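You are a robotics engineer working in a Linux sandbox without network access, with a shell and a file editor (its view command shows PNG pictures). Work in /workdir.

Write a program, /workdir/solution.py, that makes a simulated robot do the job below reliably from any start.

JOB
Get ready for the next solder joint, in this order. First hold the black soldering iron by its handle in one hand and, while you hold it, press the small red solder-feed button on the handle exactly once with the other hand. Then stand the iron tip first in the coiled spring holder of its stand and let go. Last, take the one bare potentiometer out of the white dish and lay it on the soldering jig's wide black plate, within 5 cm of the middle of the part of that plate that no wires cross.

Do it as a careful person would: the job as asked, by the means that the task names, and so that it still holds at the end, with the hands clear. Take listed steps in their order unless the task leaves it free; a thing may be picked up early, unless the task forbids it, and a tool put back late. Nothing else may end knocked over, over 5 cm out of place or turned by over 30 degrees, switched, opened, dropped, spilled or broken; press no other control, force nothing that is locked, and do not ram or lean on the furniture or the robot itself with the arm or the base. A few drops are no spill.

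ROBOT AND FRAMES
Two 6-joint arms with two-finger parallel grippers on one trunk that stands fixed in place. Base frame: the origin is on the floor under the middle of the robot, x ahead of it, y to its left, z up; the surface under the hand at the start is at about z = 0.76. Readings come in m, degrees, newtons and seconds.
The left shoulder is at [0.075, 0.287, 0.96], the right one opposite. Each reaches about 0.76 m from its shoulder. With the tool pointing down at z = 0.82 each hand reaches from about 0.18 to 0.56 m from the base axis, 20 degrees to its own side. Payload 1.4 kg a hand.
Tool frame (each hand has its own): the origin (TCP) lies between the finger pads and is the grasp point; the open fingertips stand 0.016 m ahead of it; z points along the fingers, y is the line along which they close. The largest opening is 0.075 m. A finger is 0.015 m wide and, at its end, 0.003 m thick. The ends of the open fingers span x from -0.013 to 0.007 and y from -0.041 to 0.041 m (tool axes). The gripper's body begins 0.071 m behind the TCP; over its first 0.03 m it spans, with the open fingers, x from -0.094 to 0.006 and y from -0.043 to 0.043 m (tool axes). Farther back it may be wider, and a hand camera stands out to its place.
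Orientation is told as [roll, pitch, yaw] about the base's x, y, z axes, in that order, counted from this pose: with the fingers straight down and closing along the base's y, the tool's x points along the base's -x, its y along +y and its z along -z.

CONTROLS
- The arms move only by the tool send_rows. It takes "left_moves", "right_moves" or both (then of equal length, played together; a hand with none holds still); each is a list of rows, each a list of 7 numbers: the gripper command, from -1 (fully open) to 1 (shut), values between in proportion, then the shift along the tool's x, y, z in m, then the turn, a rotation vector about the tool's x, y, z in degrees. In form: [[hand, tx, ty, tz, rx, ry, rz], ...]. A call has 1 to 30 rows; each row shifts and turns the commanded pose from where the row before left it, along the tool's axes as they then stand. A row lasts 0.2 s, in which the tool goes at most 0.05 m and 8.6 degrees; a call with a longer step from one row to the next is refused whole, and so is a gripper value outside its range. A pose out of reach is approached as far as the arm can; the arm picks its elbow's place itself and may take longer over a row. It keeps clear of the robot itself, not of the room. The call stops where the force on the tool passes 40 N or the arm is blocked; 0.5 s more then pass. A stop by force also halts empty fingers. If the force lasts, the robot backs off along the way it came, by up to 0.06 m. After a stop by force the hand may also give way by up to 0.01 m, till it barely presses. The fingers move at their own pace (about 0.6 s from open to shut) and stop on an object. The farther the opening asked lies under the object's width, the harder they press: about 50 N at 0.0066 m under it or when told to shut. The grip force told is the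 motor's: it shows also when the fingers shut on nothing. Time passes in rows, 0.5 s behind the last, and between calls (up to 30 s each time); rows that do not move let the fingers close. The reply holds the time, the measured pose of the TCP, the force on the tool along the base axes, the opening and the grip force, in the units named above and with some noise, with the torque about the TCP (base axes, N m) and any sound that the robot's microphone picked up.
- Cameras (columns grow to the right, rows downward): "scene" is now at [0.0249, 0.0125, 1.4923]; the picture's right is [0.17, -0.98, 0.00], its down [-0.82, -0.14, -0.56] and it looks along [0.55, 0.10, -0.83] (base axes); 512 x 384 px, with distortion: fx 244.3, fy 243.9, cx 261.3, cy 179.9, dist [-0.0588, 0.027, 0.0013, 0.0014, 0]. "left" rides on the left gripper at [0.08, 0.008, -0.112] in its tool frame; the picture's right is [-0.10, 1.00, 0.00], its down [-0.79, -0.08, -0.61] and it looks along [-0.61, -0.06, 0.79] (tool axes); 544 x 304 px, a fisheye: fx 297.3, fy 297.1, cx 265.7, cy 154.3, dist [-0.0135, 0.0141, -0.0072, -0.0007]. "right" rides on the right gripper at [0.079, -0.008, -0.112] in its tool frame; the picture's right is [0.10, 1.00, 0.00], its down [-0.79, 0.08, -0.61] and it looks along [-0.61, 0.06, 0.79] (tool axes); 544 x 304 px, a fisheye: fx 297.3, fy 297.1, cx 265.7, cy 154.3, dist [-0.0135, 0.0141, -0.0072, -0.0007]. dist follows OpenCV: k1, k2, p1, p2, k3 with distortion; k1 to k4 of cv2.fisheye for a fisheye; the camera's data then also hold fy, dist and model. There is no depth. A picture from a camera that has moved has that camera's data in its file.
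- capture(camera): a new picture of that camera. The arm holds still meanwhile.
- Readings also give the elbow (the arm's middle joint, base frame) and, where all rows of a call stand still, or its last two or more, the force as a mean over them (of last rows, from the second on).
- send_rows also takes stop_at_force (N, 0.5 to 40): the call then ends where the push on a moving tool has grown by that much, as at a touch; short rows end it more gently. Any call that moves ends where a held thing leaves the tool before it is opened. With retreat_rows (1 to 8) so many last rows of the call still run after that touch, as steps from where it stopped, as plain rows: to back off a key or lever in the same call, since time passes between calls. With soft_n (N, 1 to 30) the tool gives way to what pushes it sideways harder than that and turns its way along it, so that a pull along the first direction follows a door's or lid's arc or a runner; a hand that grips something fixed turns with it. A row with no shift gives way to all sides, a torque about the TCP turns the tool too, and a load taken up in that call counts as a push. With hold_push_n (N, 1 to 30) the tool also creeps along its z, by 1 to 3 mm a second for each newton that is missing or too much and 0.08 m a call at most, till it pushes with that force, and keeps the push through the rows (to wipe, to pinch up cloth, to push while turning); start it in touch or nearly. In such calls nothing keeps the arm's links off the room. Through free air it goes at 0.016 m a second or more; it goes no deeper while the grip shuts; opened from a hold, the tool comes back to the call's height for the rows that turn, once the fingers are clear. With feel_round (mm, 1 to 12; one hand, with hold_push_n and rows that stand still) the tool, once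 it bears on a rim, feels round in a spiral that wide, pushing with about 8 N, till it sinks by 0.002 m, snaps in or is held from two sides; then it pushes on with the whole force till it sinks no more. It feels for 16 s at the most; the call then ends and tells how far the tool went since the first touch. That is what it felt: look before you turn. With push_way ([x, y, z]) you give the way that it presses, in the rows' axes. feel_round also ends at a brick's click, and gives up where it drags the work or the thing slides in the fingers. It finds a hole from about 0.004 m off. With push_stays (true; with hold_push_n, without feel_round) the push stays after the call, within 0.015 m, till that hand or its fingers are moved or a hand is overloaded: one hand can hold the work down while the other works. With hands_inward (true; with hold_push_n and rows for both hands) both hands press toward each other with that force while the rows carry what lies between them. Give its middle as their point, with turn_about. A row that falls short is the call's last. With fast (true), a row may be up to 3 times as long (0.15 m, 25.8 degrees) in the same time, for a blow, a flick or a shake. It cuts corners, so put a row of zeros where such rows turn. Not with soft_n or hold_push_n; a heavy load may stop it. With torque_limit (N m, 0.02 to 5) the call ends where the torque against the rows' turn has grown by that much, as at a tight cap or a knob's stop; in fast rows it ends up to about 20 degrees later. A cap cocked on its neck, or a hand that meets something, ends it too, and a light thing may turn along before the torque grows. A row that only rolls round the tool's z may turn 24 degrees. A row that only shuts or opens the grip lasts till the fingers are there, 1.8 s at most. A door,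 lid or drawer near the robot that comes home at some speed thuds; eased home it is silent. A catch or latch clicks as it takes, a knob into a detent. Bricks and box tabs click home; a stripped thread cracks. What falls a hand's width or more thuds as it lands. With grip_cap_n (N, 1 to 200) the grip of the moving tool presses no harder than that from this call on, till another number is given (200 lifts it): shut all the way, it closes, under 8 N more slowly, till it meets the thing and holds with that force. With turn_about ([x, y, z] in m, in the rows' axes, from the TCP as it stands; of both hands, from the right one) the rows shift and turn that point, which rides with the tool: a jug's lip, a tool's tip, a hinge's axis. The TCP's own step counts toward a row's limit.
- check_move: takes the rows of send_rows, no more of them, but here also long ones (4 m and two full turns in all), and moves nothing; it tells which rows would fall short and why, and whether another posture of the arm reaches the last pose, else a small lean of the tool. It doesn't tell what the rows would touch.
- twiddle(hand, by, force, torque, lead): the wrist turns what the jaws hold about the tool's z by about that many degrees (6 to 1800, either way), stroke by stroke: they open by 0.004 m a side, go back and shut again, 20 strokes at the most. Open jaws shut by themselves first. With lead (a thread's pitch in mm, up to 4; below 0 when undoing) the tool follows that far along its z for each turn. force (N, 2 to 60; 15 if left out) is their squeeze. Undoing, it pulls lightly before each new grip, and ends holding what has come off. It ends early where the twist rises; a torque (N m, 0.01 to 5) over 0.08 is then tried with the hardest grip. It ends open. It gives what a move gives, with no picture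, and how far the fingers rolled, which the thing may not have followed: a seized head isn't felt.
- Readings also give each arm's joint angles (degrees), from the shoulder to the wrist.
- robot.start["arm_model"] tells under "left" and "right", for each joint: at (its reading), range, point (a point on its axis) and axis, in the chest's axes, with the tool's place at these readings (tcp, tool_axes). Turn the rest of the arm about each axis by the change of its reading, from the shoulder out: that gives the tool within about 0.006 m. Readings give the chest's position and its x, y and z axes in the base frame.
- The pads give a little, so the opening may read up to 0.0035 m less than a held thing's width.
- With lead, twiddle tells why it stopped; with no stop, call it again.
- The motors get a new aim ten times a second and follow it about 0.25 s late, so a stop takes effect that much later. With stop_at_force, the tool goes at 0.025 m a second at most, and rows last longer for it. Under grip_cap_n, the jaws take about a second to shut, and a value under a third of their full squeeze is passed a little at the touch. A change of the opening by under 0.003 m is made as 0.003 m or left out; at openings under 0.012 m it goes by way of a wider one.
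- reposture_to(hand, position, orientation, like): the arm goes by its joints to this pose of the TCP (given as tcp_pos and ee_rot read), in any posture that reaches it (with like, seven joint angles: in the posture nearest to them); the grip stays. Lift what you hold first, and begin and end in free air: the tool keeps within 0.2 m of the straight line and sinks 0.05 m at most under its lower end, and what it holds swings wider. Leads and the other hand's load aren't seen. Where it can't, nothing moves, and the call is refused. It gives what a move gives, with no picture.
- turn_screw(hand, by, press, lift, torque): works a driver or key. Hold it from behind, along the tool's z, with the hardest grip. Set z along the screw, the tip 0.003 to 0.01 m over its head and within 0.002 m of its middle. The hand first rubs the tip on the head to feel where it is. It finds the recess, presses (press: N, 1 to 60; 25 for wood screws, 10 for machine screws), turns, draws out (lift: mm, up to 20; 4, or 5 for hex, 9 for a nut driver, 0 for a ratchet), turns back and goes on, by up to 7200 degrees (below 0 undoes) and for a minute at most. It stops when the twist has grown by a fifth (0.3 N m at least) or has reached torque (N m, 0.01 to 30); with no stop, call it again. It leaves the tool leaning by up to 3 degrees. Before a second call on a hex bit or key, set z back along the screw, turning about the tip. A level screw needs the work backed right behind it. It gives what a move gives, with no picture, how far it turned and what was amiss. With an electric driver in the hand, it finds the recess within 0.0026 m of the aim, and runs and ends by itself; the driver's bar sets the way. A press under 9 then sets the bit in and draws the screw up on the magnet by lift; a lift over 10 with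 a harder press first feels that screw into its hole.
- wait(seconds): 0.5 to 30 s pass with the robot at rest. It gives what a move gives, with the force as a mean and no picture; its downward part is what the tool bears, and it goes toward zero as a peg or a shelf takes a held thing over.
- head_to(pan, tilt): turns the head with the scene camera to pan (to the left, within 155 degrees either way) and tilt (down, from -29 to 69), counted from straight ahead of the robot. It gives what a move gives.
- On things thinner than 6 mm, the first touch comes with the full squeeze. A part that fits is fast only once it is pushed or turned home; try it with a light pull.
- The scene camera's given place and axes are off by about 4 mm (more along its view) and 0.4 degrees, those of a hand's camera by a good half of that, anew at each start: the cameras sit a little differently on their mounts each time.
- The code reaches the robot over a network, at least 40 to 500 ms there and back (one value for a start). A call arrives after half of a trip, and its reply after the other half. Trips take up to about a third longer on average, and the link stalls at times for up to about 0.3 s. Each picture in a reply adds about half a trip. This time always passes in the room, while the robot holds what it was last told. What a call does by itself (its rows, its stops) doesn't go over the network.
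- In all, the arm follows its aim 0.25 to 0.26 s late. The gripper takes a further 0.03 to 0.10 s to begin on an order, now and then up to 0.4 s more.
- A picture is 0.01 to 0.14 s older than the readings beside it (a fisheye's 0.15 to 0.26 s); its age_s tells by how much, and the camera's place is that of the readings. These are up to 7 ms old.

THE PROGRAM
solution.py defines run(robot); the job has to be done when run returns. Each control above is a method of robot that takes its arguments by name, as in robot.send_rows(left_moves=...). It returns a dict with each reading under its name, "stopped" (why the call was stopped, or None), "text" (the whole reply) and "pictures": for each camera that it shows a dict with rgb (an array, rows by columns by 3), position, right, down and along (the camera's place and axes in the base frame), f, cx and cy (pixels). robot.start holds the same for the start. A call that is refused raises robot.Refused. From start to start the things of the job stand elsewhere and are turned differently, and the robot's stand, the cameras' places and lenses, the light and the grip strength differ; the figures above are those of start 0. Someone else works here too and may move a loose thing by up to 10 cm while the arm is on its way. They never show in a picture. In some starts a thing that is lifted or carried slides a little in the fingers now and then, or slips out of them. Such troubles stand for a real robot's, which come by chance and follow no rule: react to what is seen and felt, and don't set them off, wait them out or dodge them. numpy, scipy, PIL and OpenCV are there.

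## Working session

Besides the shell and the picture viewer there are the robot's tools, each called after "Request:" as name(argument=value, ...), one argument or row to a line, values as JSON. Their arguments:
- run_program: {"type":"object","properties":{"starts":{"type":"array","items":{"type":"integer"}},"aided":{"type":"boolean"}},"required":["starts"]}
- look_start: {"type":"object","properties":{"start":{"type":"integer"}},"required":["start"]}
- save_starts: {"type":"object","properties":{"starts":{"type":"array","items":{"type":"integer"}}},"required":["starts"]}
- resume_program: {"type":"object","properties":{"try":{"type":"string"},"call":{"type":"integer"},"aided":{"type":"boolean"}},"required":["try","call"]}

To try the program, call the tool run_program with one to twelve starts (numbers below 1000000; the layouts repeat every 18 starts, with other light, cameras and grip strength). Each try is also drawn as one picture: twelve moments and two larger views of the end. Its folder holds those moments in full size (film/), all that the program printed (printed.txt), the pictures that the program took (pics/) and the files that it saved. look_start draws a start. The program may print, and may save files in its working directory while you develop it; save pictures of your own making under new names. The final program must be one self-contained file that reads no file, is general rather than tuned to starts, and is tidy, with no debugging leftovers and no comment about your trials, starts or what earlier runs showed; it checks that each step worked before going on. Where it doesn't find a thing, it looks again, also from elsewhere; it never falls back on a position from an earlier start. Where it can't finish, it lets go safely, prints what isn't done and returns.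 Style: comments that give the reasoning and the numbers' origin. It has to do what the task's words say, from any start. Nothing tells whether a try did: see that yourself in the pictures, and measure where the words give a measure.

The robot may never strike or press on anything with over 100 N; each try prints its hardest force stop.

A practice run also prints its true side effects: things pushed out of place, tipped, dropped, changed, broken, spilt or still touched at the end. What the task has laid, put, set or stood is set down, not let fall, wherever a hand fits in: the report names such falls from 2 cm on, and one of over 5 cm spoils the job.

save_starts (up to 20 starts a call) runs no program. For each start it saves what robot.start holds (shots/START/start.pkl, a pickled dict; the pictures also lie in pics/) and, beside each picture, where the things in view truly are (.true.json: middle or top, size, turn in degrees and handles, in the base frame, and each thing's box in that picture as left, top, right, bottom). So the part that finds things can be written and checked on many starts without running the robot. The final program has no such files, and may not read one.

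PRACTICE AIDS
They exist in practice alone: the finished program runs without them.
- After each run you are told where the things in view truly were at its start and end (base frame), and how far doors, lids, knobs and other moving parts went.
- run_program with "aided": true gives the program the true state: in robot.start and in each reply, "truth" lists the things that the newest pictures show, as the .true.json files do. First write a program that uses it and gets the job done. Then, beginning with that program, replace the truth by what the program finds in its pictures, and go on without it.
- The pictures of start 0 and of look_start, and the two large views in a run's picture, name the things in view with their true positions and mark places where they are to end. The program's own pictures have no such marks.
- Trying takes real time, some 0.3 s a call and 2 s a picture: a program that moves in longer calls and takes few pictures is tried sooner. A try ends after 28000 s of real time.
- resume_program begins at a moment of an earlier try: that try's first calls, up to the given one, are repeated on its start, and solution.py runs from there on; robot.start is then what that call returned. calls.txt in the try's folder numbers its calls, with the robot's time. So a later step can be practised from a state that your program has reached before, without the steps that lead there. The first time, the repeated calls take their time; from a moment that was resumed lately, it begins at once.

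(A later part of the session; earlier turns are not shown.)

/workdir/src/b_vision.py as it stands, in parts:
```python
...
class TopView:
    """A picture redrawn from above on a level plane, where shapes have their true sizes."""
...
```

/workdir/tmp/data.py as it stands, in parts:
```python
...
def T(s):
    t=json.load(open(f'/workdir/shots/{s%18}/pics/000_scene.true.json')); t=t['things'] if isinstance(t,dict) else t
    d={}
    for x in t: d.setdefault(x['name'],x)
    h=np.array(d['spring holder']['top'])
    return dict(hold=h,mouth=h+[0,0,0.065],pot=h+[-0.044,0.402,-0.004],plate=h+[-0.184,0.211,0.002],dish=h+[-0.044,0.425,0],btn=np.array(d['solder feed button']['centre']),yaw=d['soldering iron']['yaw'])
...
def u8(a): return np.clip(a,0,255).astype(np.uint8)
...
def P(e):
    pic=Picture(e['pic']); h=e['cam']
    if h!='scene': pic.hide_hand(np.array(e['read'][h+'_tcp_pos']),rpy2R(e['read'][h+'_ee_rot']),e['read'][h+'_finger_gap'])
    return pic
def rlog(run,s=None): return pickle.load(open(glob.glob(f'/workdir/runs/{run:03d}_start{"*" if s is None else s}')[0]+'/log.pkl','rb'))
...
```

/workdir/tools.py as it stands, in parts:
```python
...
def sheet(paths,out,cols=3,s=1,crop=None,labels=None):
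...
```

```bash
cd /workdir; ./v 18 'stroke A' | sed 's/\[c[0-9]* p[0-9]* t[0-9.]*\] //' | cut -c1-150; for s in 5 23 22 32 19 20; do echo == $s; sed -n '/head pot/,$p' runs/018_start$s/dev.txt | cut -c1-210 | head -32; done
```

```text
== /workdir/runs/018_start19
stroke A 0 clicks 1 0 [0.002] right moved [ 0.7 -1.1 -0.4] left [ -1.3  -1.3 -19.5] 16
stroke A 0.004 clicks 1 0 [0.002] right moved [ 0.9 -1.4 -0.5] left [ -2.4  -1.1 -25.6] 21
stroke A -0.004 clicks 1 0 [0.002] right moved [ 0.3 -0.9 -0.4] left [ -1.   -0.6 -20.4] 16
== /workdir/runs/018_start20
stroke A 0 clicks 1 0 [0.0016] right moved [ 0.1 -1.7 -1.5] left [ -1.   -1.4 -20.2] 14
stroke A 0.004 clicks 1 0 [0.002] right moved [ 0.7 -0.7 -0.4] left [ -2.6   0.6 -26.9] 18
stroke A -0.004 clicks 1 0 [0.002] right moved [ 0.1 -0.9 -0.3] left [ -2.4   1.2 -27.9] 19
== /workdir/runs/018_start22
stroke A 0 clicks 1 0 [0.002] right moved [ 0.5 -2.1 -1.4] left [ -1.7  -2.1 -25. ] 21
stroke A 0.004 clicks 1 0 [0.002] right moved [ 0.8 -1.1 -0.8] left [ -1.1  -1.3 -21.4] 17
stroke A -0.004 clicks 1 0 [0.002] right moved [ 1.  -0.8 -0.5] left [ -1.2  -1.8 -19.2] 16
== /workdir/runs/018_start23
stroke A 0 clicks 1 0 [0.002] right moved [ 1.2 -0.9 -0.4] left [ -2.3  -0.3 -25. ] 19
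stroke A 0.004 clicks 1 0 [0.002] right moved [ 0.6 -0.3  0.2] left [ -2.3   0.5 -27.6] 21
stroke A -0.004 clicks 1 0 [0.002] right moved [ 0.5 -0.5 -0.2] left [ -2.6  -0.1 -30.3] 24
== /workdir/runs/018_start24
stroke A 0 clicks 1 0 [0.002] right moved [ 0.9 -1.4 -1. ] left [ -2.1  -1.6 -23.2] 16
stroke A 0.004 clicks 1 0 [0.002] right moved [ 1.4 -1.2 -0.3] left [ -3.1  -0.8 -34.2] 26
stroke A -0.004 clicks 1 0 [0.002] right moved [ 0.9 -0.7 -0.6] left [ -3.    2.  -30.3] 22
== /workdir/runs/018_start25
stroke A 0 clicks 1 0 [0.0019] right moved [ 1.1 -2.3 -1.7] left [ -1.5  -1.1 -25.9] 18
stroke A 0.004 clicks 1 0 [0.002] right moved [ 1.  -1.5 -0.8] left [ -1.1   0.3 -26.2] 17
stroke A -0.004 clicks 1 0 [0.002] right moved [ 0.8 -2.  -1.2] left [ -2.5   0.2 -27.7] 18
== /workdir/runs/018_start26
stroke A 0 clicks 1 0 [0.002] right moved [ 0.5 -1.2 -0.6] left [ -2.3   0.5 -23.7] 19
stroke A 0.004 clicks 1 0 [0.0019] right moved [ 0.3 -0.5 -0.3] left [ -2.6  -0.1 -24.2] 18
stroke A -0.004 clicks 1 0 [0.002] right moved [ 0.2 -1.2 -0.7] left [ -2.4   0.6 -23.7] 18
== /workdir/runs/018_start29
stroke A 0 clicks 1 0 [0.002] right moved [ 0.7 -3.3 -2. ] left [ -1.6  -4.4 -25.2] 17
stroke A 0.004 clicks 1 0 [0.002] right moved [ 1.7 -1.7 -1. ] left [ -2.   -0.6 -26.9] 18
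stroke A -0.004 clicks 1 0 [0.002] right moved [ 0.4 -1.9 -1.2] left [ -3.2  -0.5 -28.4] 19
== /workdir/runs/018_start31
stroke A 0 clicks 1 0 [0.002] right moved [ 0.4 -1.8 -3.8] left [ -1.3  -2.2 -22.8] 20
stroke A 0.004 clicks 1 0 [0.002] right moved [ 1.2 -2.  -1.1] left [ -1.1  -2.3 -19.5] 16
stroke A -0.004 clicks 1 0 [0.002] right moved [ 0.8 -2.2 -1.8] left [ -3.   -2.7 -26.6] 23
== /workdir/runs/018_start32
stroke A 0 clicks 1 0 [0.002] right moved [ 1.  -3.4 -2.3] left [ -1.5  -2.5 -26.3] 21
stroke A 0.004 clicks 1 0 [0.002] right moved [ 1.2 -2.  -1. ] left [ -1.3  -2.  -24.3] 19
stroke A -0.004 clicks 1 0 [0.002] right moved [ 0.8 -1.6 -1.2] left [ -1.9  -0.7 -22.4] 18
== /workdir/runs/018_start35
stroke A 0 clicks 1 0 [0.002] right moved [-0.1 -2.4 -3.3] left [ -1.7  -0.1 -27.2] 18
stroke A 0.004 clicks 1 0 [0.0019] right moved [ 0.7 -0.3 -0.1] left [ -1.    0.8 -25. ] 15
stroke A -0.004 clicks 1 0 [0.002] right moved [ 0.  -0.3 -0.3] left [ -3.7  -0.1 -27.7] 17
== /workdir/runs/018_start5
stroke A 0 clicks 1 0 [0.0014] right moved [ 0.4 -0.5 -0.2] left [ -0.2  -0.3 -22.1] 18
stroke A 0.004 clicks 1 0 [0.002] right moved [ 1.3 -1.1 -0.4] left [ -1.5   0.5 -29.8] 24
stroke A -0.004 clicks 1 0 [0.002] right moved [ 0.7 -0.7 -0.1] left [ -2.5   0.9 -28. ] 22
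== 5
[c155 p41 t199.3] head pot [0.6191 0.2397 0.773 ] [0.485 0.048 0.779]
[c159 p43 t208.9] specks [([0.6223, 0.2239, 0.773], 0.67)]
[c163 p45 t211.4] specks [([0.623, 0.2272, 0.773], 0.51)]
[c170 p47 t219.2] specks [([0.6278, 0.2307, 0.7801], 0.42)]
[c170 p47 t219.2] touch [0.629  0.2277 0.793 ] pot in tool [ 3.7095 -6.9196 10.7295]
[c178 p49 t228.2] specks [([0.6384, 0.2306, 0.78], 0.42)]
[c178 p49 t228.2] touch [0.6374 0.2312 0.7931] pot in tool [ 0.2182 -5.293  12.0332]
[c179 p49 t231.3] gap 0.0143
[c180 p49 t232.6] gap 0.0139
[c182 p49 t235.6]   * stopped in row 5 (left hand): the held thing left the tool; the commanded pose is now the measured one []
[c182 p49 t235.6] TROUBLE the left hand was stopped: stopped in row 5 (left hand): the held thing left the tool; the commanded pose is now the measured one
[c187 p51 t242.4] head pot [0.6045 0.1626 0.773 ] [0.485 0.048 0.779]
[c193 p54 t253.2] specks [([0.6107, 0.1527, 0.773], 0.51), ([0.5803, 0.1834, 0.773], 0.21)]
[c199 p57 t256.8] specks [([0.6125, 0.1524, 0.773], 0.36)]
[c206 p59 t261.9] specks [([0.6074, 0.1712, 0.788], 0.36)]
[c206 p59 t261.9] touch [0.6069 0.1579 0.8002] pot in tool [14.4584 -4.1017  9.9311]
[c216 p62 t272.0] specks [([0.6116, 0.1585, 0.7782], 0.41)]
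[c216 p62 t272.0] touch [0.6113 0.1741 0.7927] pot in tool [-13.8896  -6.3618  14.9035]
[c224 p64 t279.4] specks [([0.6119, 0.1529, 0.7767], 0.32)]
[c224 p64 t279.4] touch [0.612  0.1614 0.7891] pot in tool [-7.0738 -5.4465 12.096 ]
[c225 p64 t282.4] gap 0
[c225 p64 t282.4] TROUBLE the potentiometer is not in the hand
[c230 p66 t289.5] head pot [0.6237 0.1568 0.773 ] [0.485 0.052 0.779]
[c236 p69 t300.7] specks [([0.6237, 0.1472, 0.773], 0.7)]
[c242 p72 t304.6] specks [([0.625, 0.1487, 0.773], 0.46)]
[c249 p74 t310.8] specks [([0.6249, 0.1371, 0.7778], 0.39), ([0.6216, 0.1671, 0.7778], 0.34)]
[c249 p74 t310.8] touch [0.6223 0.1534 0.7906] pot in tool [15.1884 -6.3817  8.9582]
[c258 p77 t319.8] specks [([0.6252, 0.1636, 0.7781], 0.28)]
[c258 p77 t319.8] TROUBLE the potentiometer is no longer where it was
[c263 p79 t326.7] head pot [0.7198 0.0542 0.773 ] [0.485 0.048 0.779]
[c263 p79 t326.7] TROUBLE that place is out of reach
[c265 p79 t332.1] GAVE UP
== 23
[c138 p32 t190.6] head pot [0.6205 0.2357 0.773 ] [0.488 0.048 0.779]
[c142 p34 t200.2] specks [([0.6237, 0.228, 0.773], 0.65)]
[c146 p36 t202.6] specks [([0.6221, 0.2328, 0.773], 0.57)]
[c153 p38 t210.7] specks [([0.6263, 0.2372, 0.7797], 0.36)]
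[c153 p38 t210.7] touch [0.6273 0.2373 0.7926] pot in tool [ 0.497  -6.7003 11.0933]
[c154 p38 t213.2] gap 0.0092
[c155 p38 t213.7]   * stopped in row 1 (left hand): the held thing left the tool; the commanded pose is now the measured one []
[c155 p38 t213.7] gap 0
[c155 p38 t213.7] TROUBLE the potentiometer is not in the hand
[c160 p40 t220.7] head pot [0.6308 0.2251 0.773 ] [0.4892 0.0518 0.779 ]
[c164 p42 t230.2] specks [([0.6349, 0.2214, 0.773], 0.6)]
[c168 p44 t232.8] specks [([0.6335, 0.2231, 0.773], 0.41)]
[c175 p46 t240.3] specks [([0.6428, 0.2262, 0.78], 0.33)]
[c175 p46 t240.3] touch [0.6388 0.2248 0.7928] pot in tool [ 2.2041 -2.2233 13.1314]
[c183 p48 t249.0] specks [([0.6503, 0.2262, 0.78], 0.38)]
[c183 p48 t249.0] touch [0.6473 0.2279 0.7926] pot in tool [-0.9048 -2.9593 12.7263]
[c184 p48 t252.2] gap 0
[c184 p48 t252.2] TROUBLE the potentiometer is not in the hand
[c189 p50 t259.3] head pot [0.6301 0.2159 0.773 ] [0.488 0.048 0.779]
[c193 p52 t268.9] specks [([0.6383, 0.2091, 0.773], 0.62)]
[c199 p55 t272.8] specks [([0.6278, 0.217, 0.773], 0.52)]
[c206 p57 t281.2] specks [([0.6388, 0.2113, 0.7806], 0.42)]
[c206 p57 t281.2] touch [0.6326 0.2198 0.7939] pot in tool [-7.3091 -1.856  15.194 ]
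[c207 p57 t283.9] gap 0
[c207 p57 t283.9] TROUBLE the potentiometer is not in the hand
[c212 p59 t291.3] head pot [0.6373 0.216  0.773 ] [0.4883 0.0519 0.779 ]
[c218 p62 t302.2] specks [([0.6437, 0.2079, 0.773], 0.58)]
[c224 p65 t306.1] specks [([0.6372, 0.217, 0.773], 0.49)]
[c231 p67 t315.1] specks [([0.6482, 0.2052, 0.7812], 0.44)]
[c231 p67 t315.1] touch [0.644  0.2196 0.7943] pot in tool [-13.1454  -3.8706  14.5178]
[c239 p69 t324.0] specks [([0.6591, 0.2127, 0.7812], 0.31)]
[c239 p69 t324.0] touch [0.6527 0.21   0.7942] pot in tool [ 3.8187 -1.3087 14.2109]
== 22
[c160 p44 t199.8] head pot [ 0.5412 -0.1209  0.773 ] [0.441 0.052 0.779]
[c166 p47 t213.0] specks [([0.5505, -0.107, 0.773], 0.64)]
[c170 p49 t215.5] specks [([0.5511, -0.1001, 0.773], 0.29)]
[c170 p49 t215.5] TROUBLE the potentiometer is no longer where it was
[c175 p51 t224.5] head pot [ 0.5413 -0.121   0.773 ] [0.441 0.052 0.779]
[c181 p54 t237.6] specks [([0.5496, -0.1081, 0.773], 0.57)]
[c185 p56 t240.3] specks [([0.5511, -0.1009, 0.773], 0.29)]
[c185 p56 t240.3] TROUBLE the potentiometer is no longer where it was
[c190 p58 t249.0] head pot [ 0.5413 -0.121   0.773 ] [0.441 0.052 0.779]
[c194 p60 t261.0] specks [([0.5489, -0.107, 0.773], 0.63)]
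[c198 p62 t263.7] specks [([0.5508, -0.1011, 0.773], 0.31)]
[c205 p64 t271.4] specks [([0.542, -0.0741, 0.7884], 0.23), ([0.5598, -0.1054, 0.7884], 0.21)]
[c205 p64 t271.4] TROUBLE the potentiometer is no longer where it was
[c210 p66 t280.6] head pot [ 0.5413 -0.121   0.773 ] [0.441 0.052 0.779]
[c214 p68 t293.1] specks [([0.5499, -0.1077, 0.773], 0.65)]
[c218 p70 t295.7] specks [([0.5512, -0.1008, 0.773], 0.31)]
[c225 p72 t303.2] specks [([0.5465, -0.089, 0.7789], 0.15)]
[c225 p72 t303.2] TROUBLE the potentiometer is no longer where it was
[c229 p72 t313.3] GAVE UP
== 32
[c167 p43 t214.9] head pot [0.5836 0.2816 0.773 ] [0.451 0.092 0.779]
[c173 p46 t225.8] specks [([0.5728, 0.2824, 0.773], 0.63)]
[c177 p48 t228.4] specks [([0.5727, 0.2838, 0.773], 0.52)]
[c184 p50 t234.3] specks [([0.572, 0.2967, 0.7893], 0.53)]
[c184 p50 t234.3] touch [0.5719 0.2874 0.7984] pot in tool [ 9.394  -1.4703  8.8824]
[c191 p52 t243.0] specks [([0.5781, 0.2887, 0.7744], 0.3)]
[c191 p52 t243.0] touch [0.5825 0.3009 0.7842] pot in tool [-12.0902  -6.4812   8.5973]
[c199 p54 t252.2] specks [([0.5885, 0.2845, 0.7743], 0.38)]
[c199 p54 t252.2] touch [0.5869 0.2916 0.7839] pot in tool [-7.1085 -0.3942  9.7122]
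[c200 p54 t255.2] gap 0
[c200 p54 t255.2] TROUBLE the potentiometer is not in the hand
[c205 p56 t262.5] head pot [0.5819 0.2461 0.773 ] [0.451 0.092 0.779]
[c211 p59 t273.6] specks [([0.5687, 0.2527, 0.773], 0.38)]
[c215 p61 t276.4] specks [([0.5696, 0.2508, 0.773], 0.41)]
[c224 p64 t285.5] specks [([0.5748, 0.2571, 0.7772], 0.5)]
[c224 p64 t285.5] touch [0.5736 0.2563 0.7857] pot in tool [ 0.8617 -0.4237  8.6061]
[c225 p64 t288.3] gap 0.0058
[c226 p64 t289.6] gap 0.0056
[c231 p66 t294.5] over plate [0.4557 0.0948 0.8235] 0.0056
[c233 p66 t299.6] plate touch [0.4592 0.0924 0.8039] 0.0056
[c238 p67 t307.9] laid [0.453 0.092 0.779] [(array([0.4709, 0.074 , 0.787 ]), np.float32(0.5745153))]
== 19
[c152 p38 t193.9] head pot [0.4234 0.1859 0.773 ] [ 0.2932 -0.0042  0.779 ]
[c158 p41 t204.5] specks [([0.4173, 0.1893, 0.773], 0.66)]
[c162 p43 t206.7] specks [([0.4173, 0.1899, 0.773], 0.6)]
[c168 p45 t213.5] specks [([0.4204, 0.1934, 0.7741], 0.5)]
[c168 p45 t213.5] touch [0.4167 0.1946 0.7801] pot in tool [-1.2767  3.6738  6.0101]
[c169 p45 t216.3] gap 0.018
[c170 p45 t217.5] gap 0.0175
[c175 p47 t222.2] over plate [ 0.2964 -0.0049  0.8271] 0.0175
[c177 p47 t227.0] plate touch [ 0.2981 -0.0075  0.7984] 0.0175
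[c182 p48 t235.1] laid [ 0.2932 -0.0042  0.779 ] [(array([ 0.3061, -0.0292,  0.787 ]), np.float32(0.55272925))]
== 20
[c146 p36 t232.4] head pot [0.4714 0.1868 0.773 ] [0.337 0.    0.779]
[c150 p38 t243.6] specks [([0.4698, 0.1836, 0.773], 0.68)]
[c154 p40 t247.1] specks [([0.4687, 0.1834, 0.773], 0.63)]
[c160 p42 t255.6] specks [([0.4708, 0.1873, 0.7749], 0.61)]
[c160 p42 t255.6] touch [0.4678 0.1879 0.7809] pot in tool [-0.6236  2.9772  6.0224]
[c161 p42 t259.3] gap 0.0142
[c162 p42 t260.3] gap 0.0139
[c167 p44 t266.1] over plate [ 0.3388 -0.0018  0.8283] 0.0139
[c169 p44 t271.4]   * stopped in row 3 (left hand): the force on the tool passed its limit at 40 N (the readings are from after the stop); the commanded pose is now the measured one []
[c169 p44 t271.4] plate touch [ 0.3443 -0.0064  0.7993] 0.0139
[c174 p45 t280.8] laid [0.3393 0.004  0.779 ] [(array([ 0.3464, -0.0111,  0.787 ]), np.float32(0.43739986))]
```

```bash
cd /workdir/tmp; python -c "
from data import *
ims=[];lab=[]
for s,idx in ((5,(47,49)),(23,(38,48,57)),(32,(48,50,52,54,64)),(19,(45,47)),(20,(42,44)),(31,()),):
    M=rlog(18,s)
    for i in idx:
        ims.append(M[i]['pic']['rgb'][:304]); lab.append(f'{s} {i} '+M[i]['tag'])
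        t=[x for x in M[i]['truth'] if x['name'] in('jig-held potentiometer','weighing dish')][:2]
        print(s,i,M[i]['read']['left_tcp_pos'],M[i]['read']['left_ee_rot'],M[i]['read']['left_wrist_force'],[(x['centre'],x['yaw'],x['tilt']) for x in t])
sheet(ims,'a.png',5,1.7,(170,50,360,220),lab)
"
```

```text
5 47 [0.629, 0.2277, 0.793] [27.4, -3.1, -90.7] [1.4, 0.4, -0.5] [([0.625, 0.236, 0.773], -93.0, 16), ([0.626, 0.258, 0.77], -94.0, 0)]
5 49 [0.6374, 0.2312, 0.7931] [28.1, -3.5, -90.7] [0.4, -0.4, 0.8] [([0.634, 0.236, 0.773], -91.0, 16), ([0.631, 0.259, 0.77], -93.0, 0)]
23 38 [0.6273, 0.2373, 0.7926] [26.8, -2.9, -90.9] [0.2, 0.2, 1.8] [([0.624, 0.235, 0.773], -94.0, 16), ([0.625, 0.258, 0.77], -94.0, 0)]
23 48 [0.6473, 0.2279, 0.7926] [26.4, -3.3, -91.1] [3.3, -1.0, -0.3] [([0.647, 0.221, 0.773], -82.0, 47), ([0.633, 0.256, 0.77], -93.0, 0)]
23 57 [0.6326, 0.2198, 0.7939] [31.8, -4.5, -91.4] [-0.3, -0.7, 0.9] [([0.638, 0.21, 0.773], 123.0, 47), ([0.635, 0.254, 0.77], -93.0, 0)]
32 48 [0.576, 0.2824, 0.812] [10.4, -0.1, -89.9] [-3.9, -0.3, 0.1] [([0.57, 0.286, 0.773], -90.0, 16), ([0.57, 0.309, 0.77], -90.0, 0)]
32 50 [0.5719, 0.2874, 0.7984] [9.8, -0.5, -90.4] [-3.7, 0.8, -0.4] [([0.57, 0.286, 0.773], -90.0, 16), ([0.57, 0.309, 0.77], -90.0, 0)]
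32 52 [0.5825, 0.3009, 0.7842] [12.8, -0.3, -89.7] [1.6, -0.5, 0.1] [([0.573, 0.286, 0.773], -94.0, 16), ([0.574, 0.309, 0.77], -94.0, 0)]
32 54 [0.5869, 0.2916, 0.7839] [12.2, 0.2, -90.2] [1.2, 0.3, 0.1] [([0.59, 0.281, 0.772], -119.0, 90), ([0.577, 0.31, 0.77], -93.0, 0)]
32 64 [0.5736, 0.2563, 0.7857] [10.8, -0.2, -89.9] [-1.2, 0.2, -0.2] [([0.573, 0.253, 0.772], -142.0, 90), ([0.577, 0.311, 0.77], -92.0, 0)]
19 45 [0.4167, 0.1946, 0.7801] [-0.1, 0.7, -90.4] [0.5, -0.1, 0.4] [([0.424, 0.183, 0.773], -97.0, 47), ([0.422, 0.208, 0.77], -91.0, 0)]
19 47 [0.2964, -0.0049, 0.8271] [0.5, -0.8, -90.2] [-1.9, 3.4, 0.7] [([0.295, -0.02, 0.817], -80.0, 47), ([0.292, -0.056, 0.772], -95.0, 3)]
20 42 [0.4678, 0.1879, 0.7809] [-0.1, 0.5, -90.3] [3.8, -1.4, 0.9] [([0.471, 0.186, 0.773], -91.0, 16), ([0.471, 0.209, 0.77], -91.0, 0)]
20 44 [0.3388, -0.0018, 0.8283] [0.6, -0.9, -90.4] [-2.9, 4.4, 0.4] [([0.338, -0.005, 0.819], -92.0, 15), ([0.326, -0.055, 0.772], -95.0, 3)]
```

View /workdir/tmp/a.png

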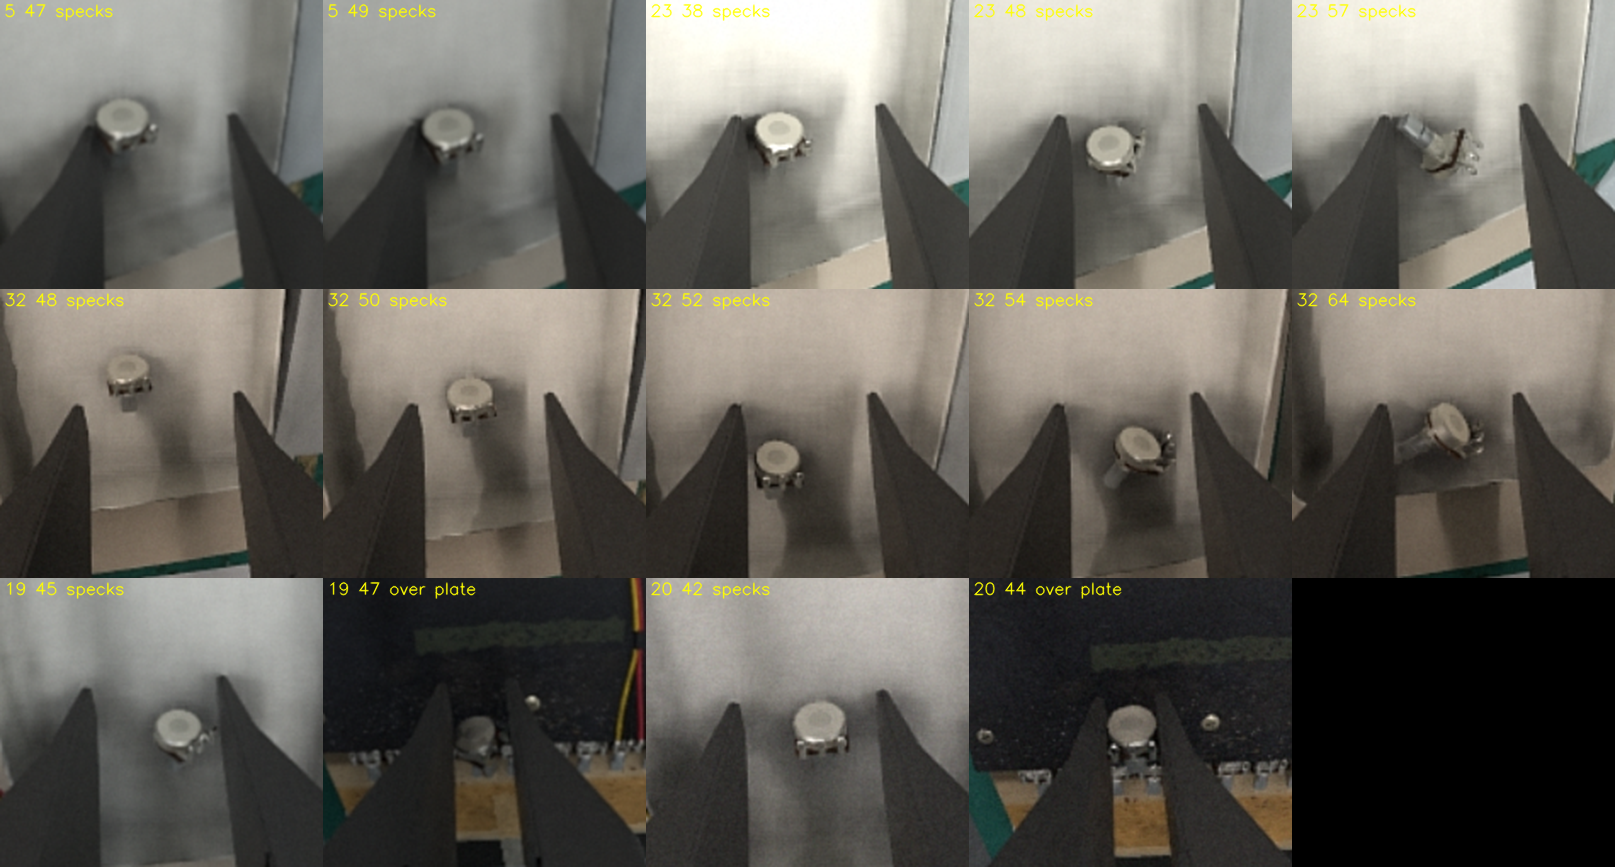

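View /workdir/runs/018_start19/film.png

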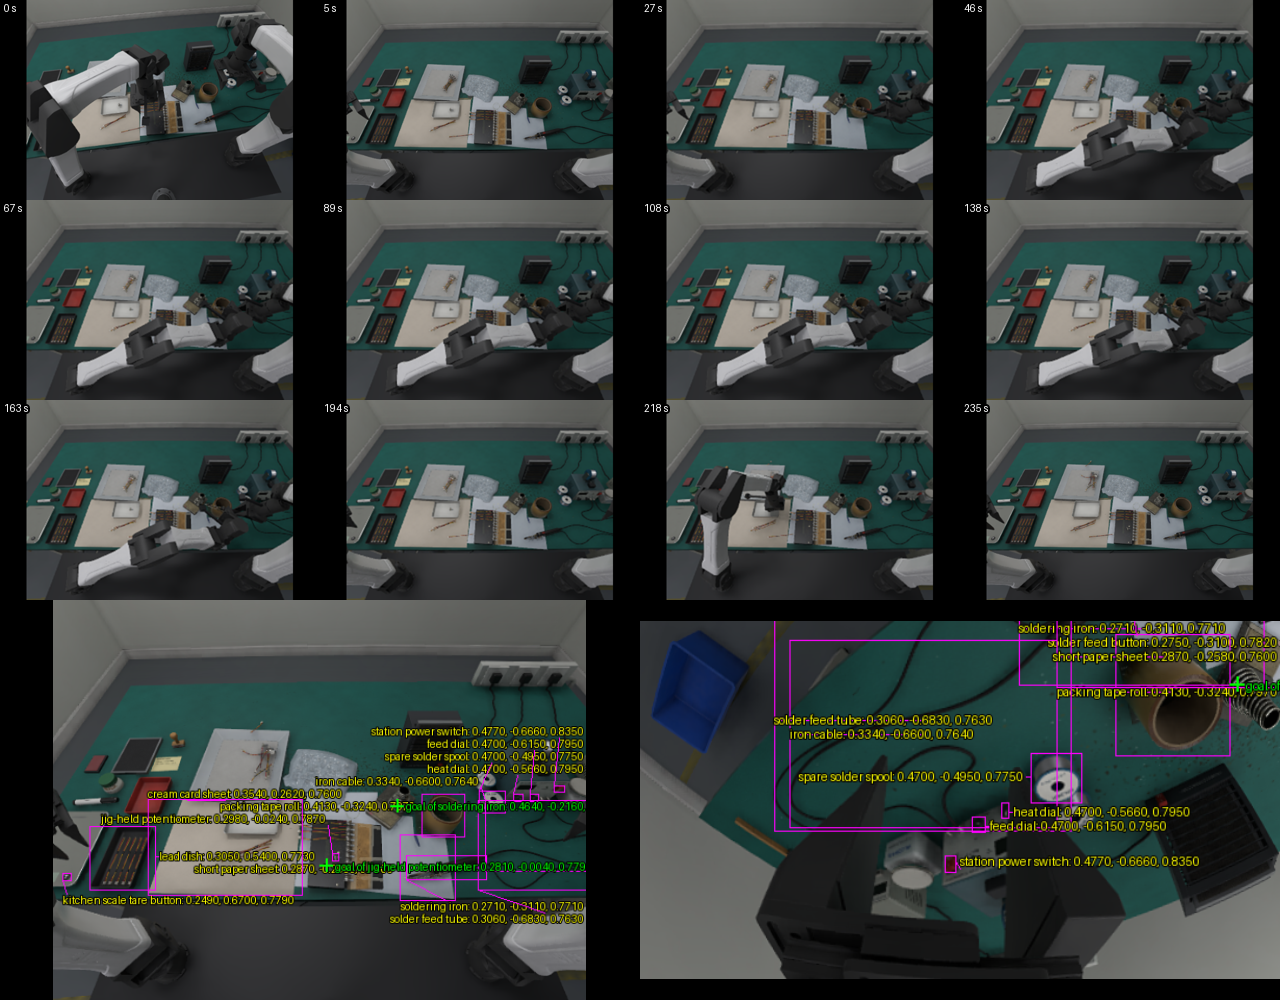

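```bash
cd /workdir/tmp; python -c "
from data import *
ims=[];lab=[]
for s,idx in ((19,(41,43,45)),(22,(44,47,64)),(32,(6,7,8))):
    M=rlog(18,s)
    for i in idx:
        ims.append(M[i]['pic']['rgb'][:304]); lab.append(f'{s} {i} '+M[i]['tag'])
for s,i in ((19,38),(19,48),(32,67)):
    ims.append(cv2.resize(rlog(18,s)[i]['pic']['rgb'][80:232,60:332],(544,304))); lab.append(f'{s} {i}')
sheet(ims,'a.png',3,1,None,lab)
"; head -22 ../runs/018_start32/dev.txt | cut -c1-150; sed -n 160,172p ../runs/018_start19/calls.txt
```

```text
[c4 p1 t4.2] head iron [ 0.4167 -0.1983  0.784 ] 111.2
[c8 p3 t9.1] look iron [ 0.4001 -0.1953  0.784 ] 112.2
[c12 p5 t12.0] hover iron [ 0.4013 -0.1982  0.784 ] 112.7
[c16 p5 t19.1] touch [ 0.4159 -0.2324  0.7808]
[c19 p7 t20.4] before grip 0.03699 0.0004565
[c20 p7 t21.7] gap 0.0248
[c21 p7 t23.1] press at [ 0.4157 -0.2323  0.88  ] 80 0
[c22 p7 t23.8]   * stopped in row 1 (right hand): the held thing left the tool; the commanded pose is now the measured one ['heard: thud']
[c22 p7 t23.8] TROUBLE the right hand was stopped: stopped in row 1 (right hand): the held thing left the tool; the commanded pose is now the measured
[c26 p8 t28.8] head iron [ 0.4091 -0.1905  0.784 ] 115.1
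[c30 p10 t33.6] look iron [ 0.3927 -0.1882  0.784 ] 115.8
[c34 p12 t36.6] hover iron [ 0.394  -0.1904  0.784 ] 117.1
[c37 p12 t42.7] touch [ 0.4119 -0.2224  0.7812]
[c40 p14 t44.0] before grip 0.03715 -0.001474
[c41 p14 t45.2] gap 0.0249
[c42 p14 t46.6] press at [ 0.4121 -0.2232  0.88  ] 80 0
[c46 p16 t49.7] in hand [0.0365 0.0017 0.009 ] button [ 0.4227 -0.1872  0.888 ]
[c51 p18 t59.0] left sees [ 0.4288 -0.1818  0.8858] [ 0.4965 -0.7419 -0.4507]
[c58 p22 t63.6] hover [-1.8615 -1.279  27.9011] share 0.00744
[c66 p26 t68.5] hover [ 0.8445 -1.148  27.6174] share 0.1384
[c66 p26 t68.5] joints [ 64.7  43.5  99.1 -32.7 120.8 -79.5] [ -4.4  20.  110.7  47.   67.9  95.2]
[c72 p27 t77.5] stroke A 0 clicks 1 0 [0.002] right moved [ 1.  -3.4 -2.3] left [ -1.5  -2.5 -26.3] 21
160 205.7 s capture
161 206.7 s wait
162 206.8 s capture
163 207.8 s send_rows
164 210.6 s send_rows
165 212.3 s send_rows
166 212.4 s capture
167 213.5 s wait
168 213.5 s capture
169 216.3 s send_rows
170 217.5 s send_rows
171 218.5 s send_rows
172 221.1 s send_rows
```

View /workdir/tmp/a.png

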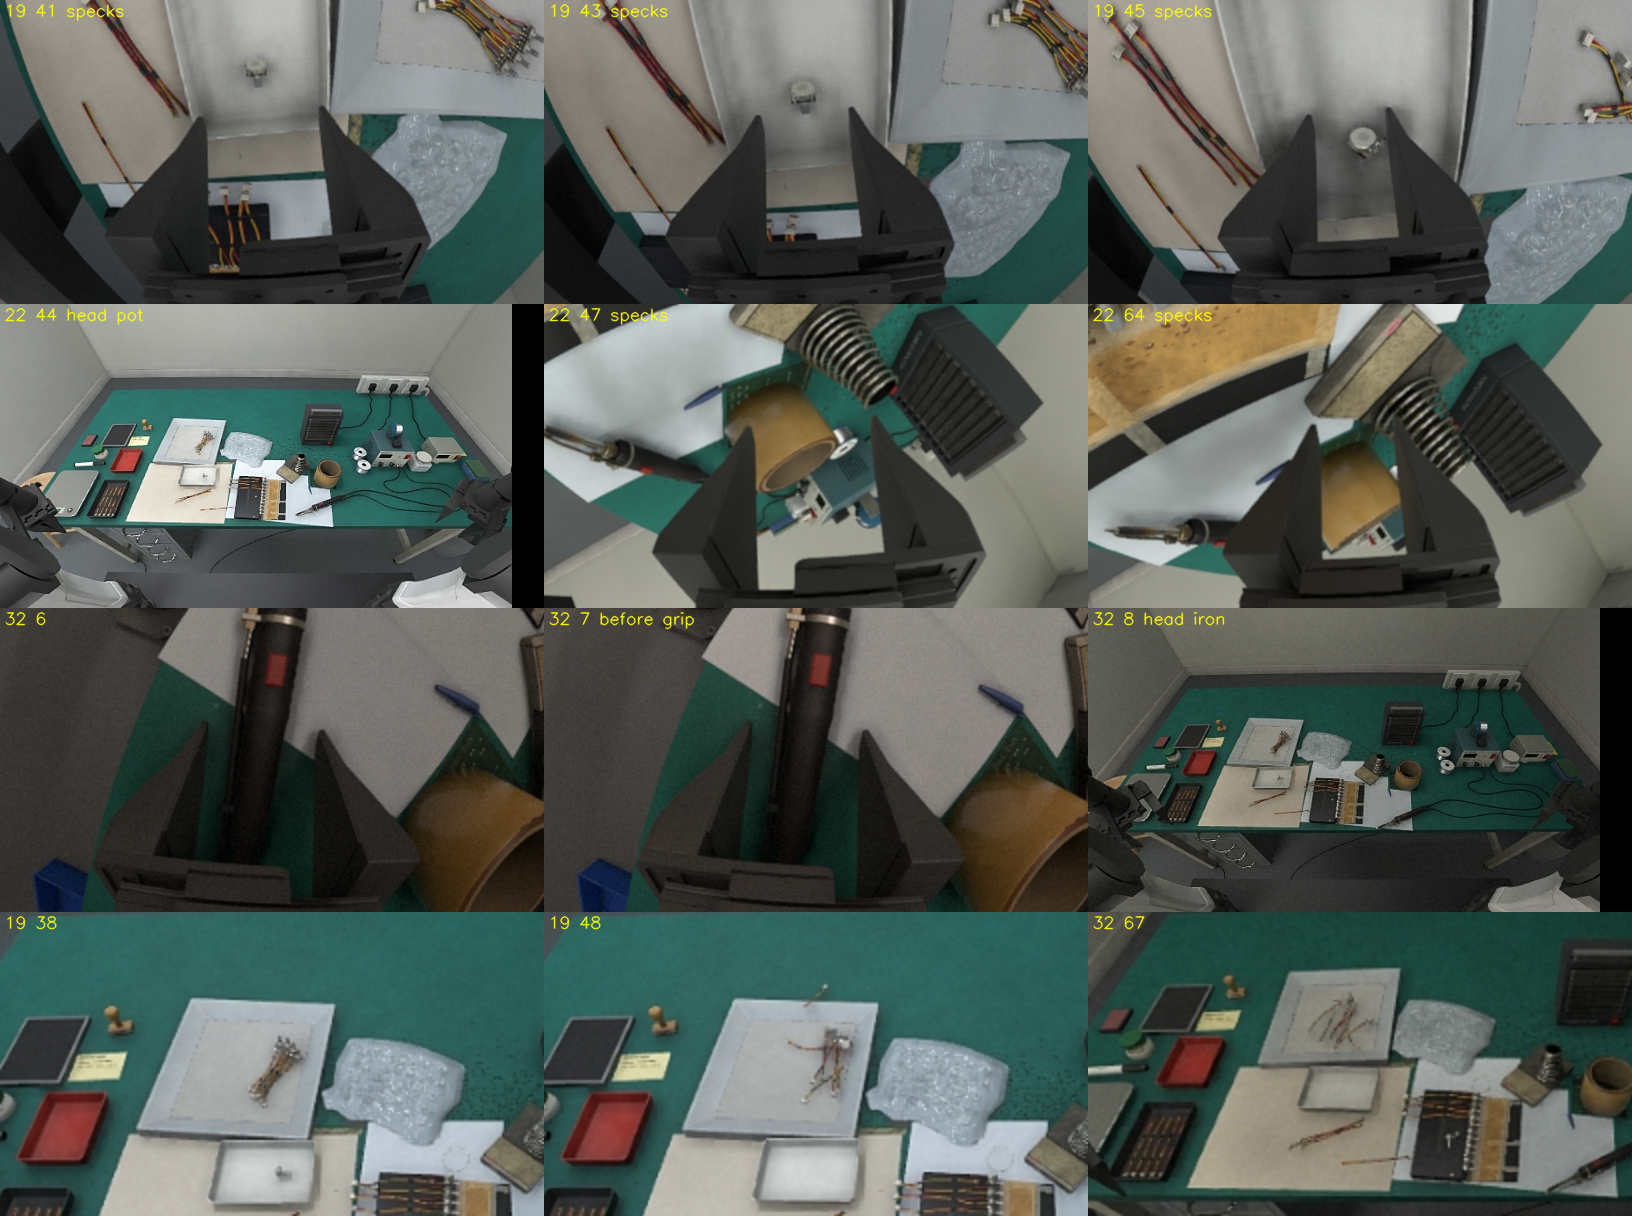

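```bash
cd /workdir/tmp; cat > t3.py <<'EOF'
from data import *
ims=[];lab=[]
for run,ss in ((17,(1,5,7)),(18,(5,19,20,23,24,25,26,29,31,32,35))):
  for s in ss:
    M=rlog(run,s); heads=[e for e in M if e['cam']=='scene']
    e=heads[-1]; v=TopView(P(e),T(s)['dish']+[0.08,0,0],(0.17,0.12),0.77,0.001); ims.append(u8(v.rgb[::-1,::-1])); lab.append(f'{run} {s}')
    out=[]
    for e in M:
        for x in e['truth'] or []:
            if x['name']=='weighing dish' and e['cam']=='left':
                o=tuple(((np.array(x['centre'])-T(s)['dish'])[:2]*1000).round().astype(int).tolist())+(int(x['yaw']),)
                if not out or out[-1]!=o: out.append(o)
    print(run,s,out)
sheet(ims,'a.png',7,1,None,lab)
print([ (x['name'],x.get('centre'),x.get('size')) for e in rlog(18,19)[40:42] for x in e['truth'] if 'tray' in x['name'] or 'wired' in x['name']])
EOF
python t3.py; ./v 18 'touch \[|gap' 2>/dev/null; cd ..;  ./v 18 'pot in tool|laid' | grep -A3 -E 'start(24|25|26|29|31|35)' | cut -c1-150
```

```text
17 1 [(0, 0, -90), (1, 0, -91)]
17 5 [(0, 0, -90), (8, 0, -95), (7, 0, -95), (8, 2, -94)]
17 7 [(0, 0, -90), (4, -1, -93), (5, -1, -93)]
18 5 [(0, 0, -90), (6, -1, -94), (11, 0, -93), (11, -1, -93)]
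18 19 [(0, 0, -90), (2, -1, -91)]
18 20 [(0, 0, -90), (1, 0, -91)]
18 23 [(0, 0, -90), (5, -1, -94), (4, -3, -95), (9, -3, -94), (13, -3, -93), (11, -5, -92), (15, -5, -93), (18, -5, -93), (23, -6, -92), (23, -5, -92), (24, -5, -92)]
18 24 [(0, 0, -90), (2, 1, -92), (3, 1, -93)]
18 25 [(0, 0, -90), (0, 0, -91), (4, 0, -93)]
18 26 [(0, 0, -90), (1, 0, -91)]
18 29 [(0, 0, -90), (4, 2, -94), (6, 3, -94)]
18 31 [(0, 0, -90), (1, 0, -92)]
18 32 [(0, 0, -90), (4, 0, -94), (7, 1, -93), (5, -1, -95), (7, 2, -92)]
18 35 [(0, 0, -90), (1, 0, -91), (2, 0, -92)]
[]
== /workdir/runs/018_start24
[c152 p38 t209.8] touch [0.4769 0.178  0.7847] pot in tool [ 4.5669 -3.3784  6.6526]
[c160 p40 t218.3] touch [0.4753 0.1861 0.7843] pot in tool [-1.9516 -1.7594  6.271 ]
[c174 p43 t241.2] laid [ 0.337 -0.008  0.779] [(array([ 0.3496, -0.0038,  0.787 ]), np.float32(0.5448087))]
== /workdir/runs/018_start25
[c153 p38 t262.1] touch [0.5734 0.2825 0.7913] pot in tool [ 4.1721 -1.7563 10.2211]
[c161 p40 t274.1] touch [0.5791 0.2912 0.7932] pot in tool [-2.7029 -5.3582  8.621 ]
[c175 p43 t302.0] laid [0.4432 0.0995 0.779 ] [(array([0.4552, 0.0957, 0.787 ]), np.float32(0.26926333))]
== /workdir/runs/018_start26
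[c173 p50 t228.8] touch [0.5252 0.1956 0.7815] pot in tool [-1.6928 -2.542   6.195 ]
[c187 p53 t251.5] laid [ 0.387 -0.008  0.779] [(array([ 0.3876, -0.0281,  0.787 ]), np.float32(0.38794234))]
== /workdir/runs/018_start29
[c150 p38 t190.9] touch [0.4751 0.3386 0.7815] pot in tool [ 2.3693 -2.197   5.7042]
[c159 p41 t199.6] touch [0.4807 0.3455 0.7828] pot in tool [-1.5483 -3.1577  7.5136]
[c175 p45 t221.8] laid [0.3472 0.1555 0.779 ] [(array([0.3602, 0.1605, 0.787 ]), np.float32(0.67859983))]
== /workdir/runs/018_start31
[c174 p50 t217.4] touch [0.4165 0.248  0.7798] pot in tool [-2.8574  2.8141  6.0175]
[c188 p53 t238.8] laid [0.281 0.044 0.779] [(array([0.2732, 0.0198, 0.787 ]), np.float32(0.3882015))]
== /workdir/runs/018_start32
--
== /workdir/runs/018_start35
[c160 p42 t255.7] touch [0.4697 0.1901 0.7802] pot in tool [1.3209 2.0686 6.1298]
[c168 p44 t266.0] touch [0.4772 0.1946 0.7833] pot in tool [-1.8873 -2.3873  7.3173]
[c182 p47 t291.7] laid [ 0.341 -0.004  0.779] [(array([ 0.3466, -0.0134,  0.787 ]), np.float32(0.6586741))]
```

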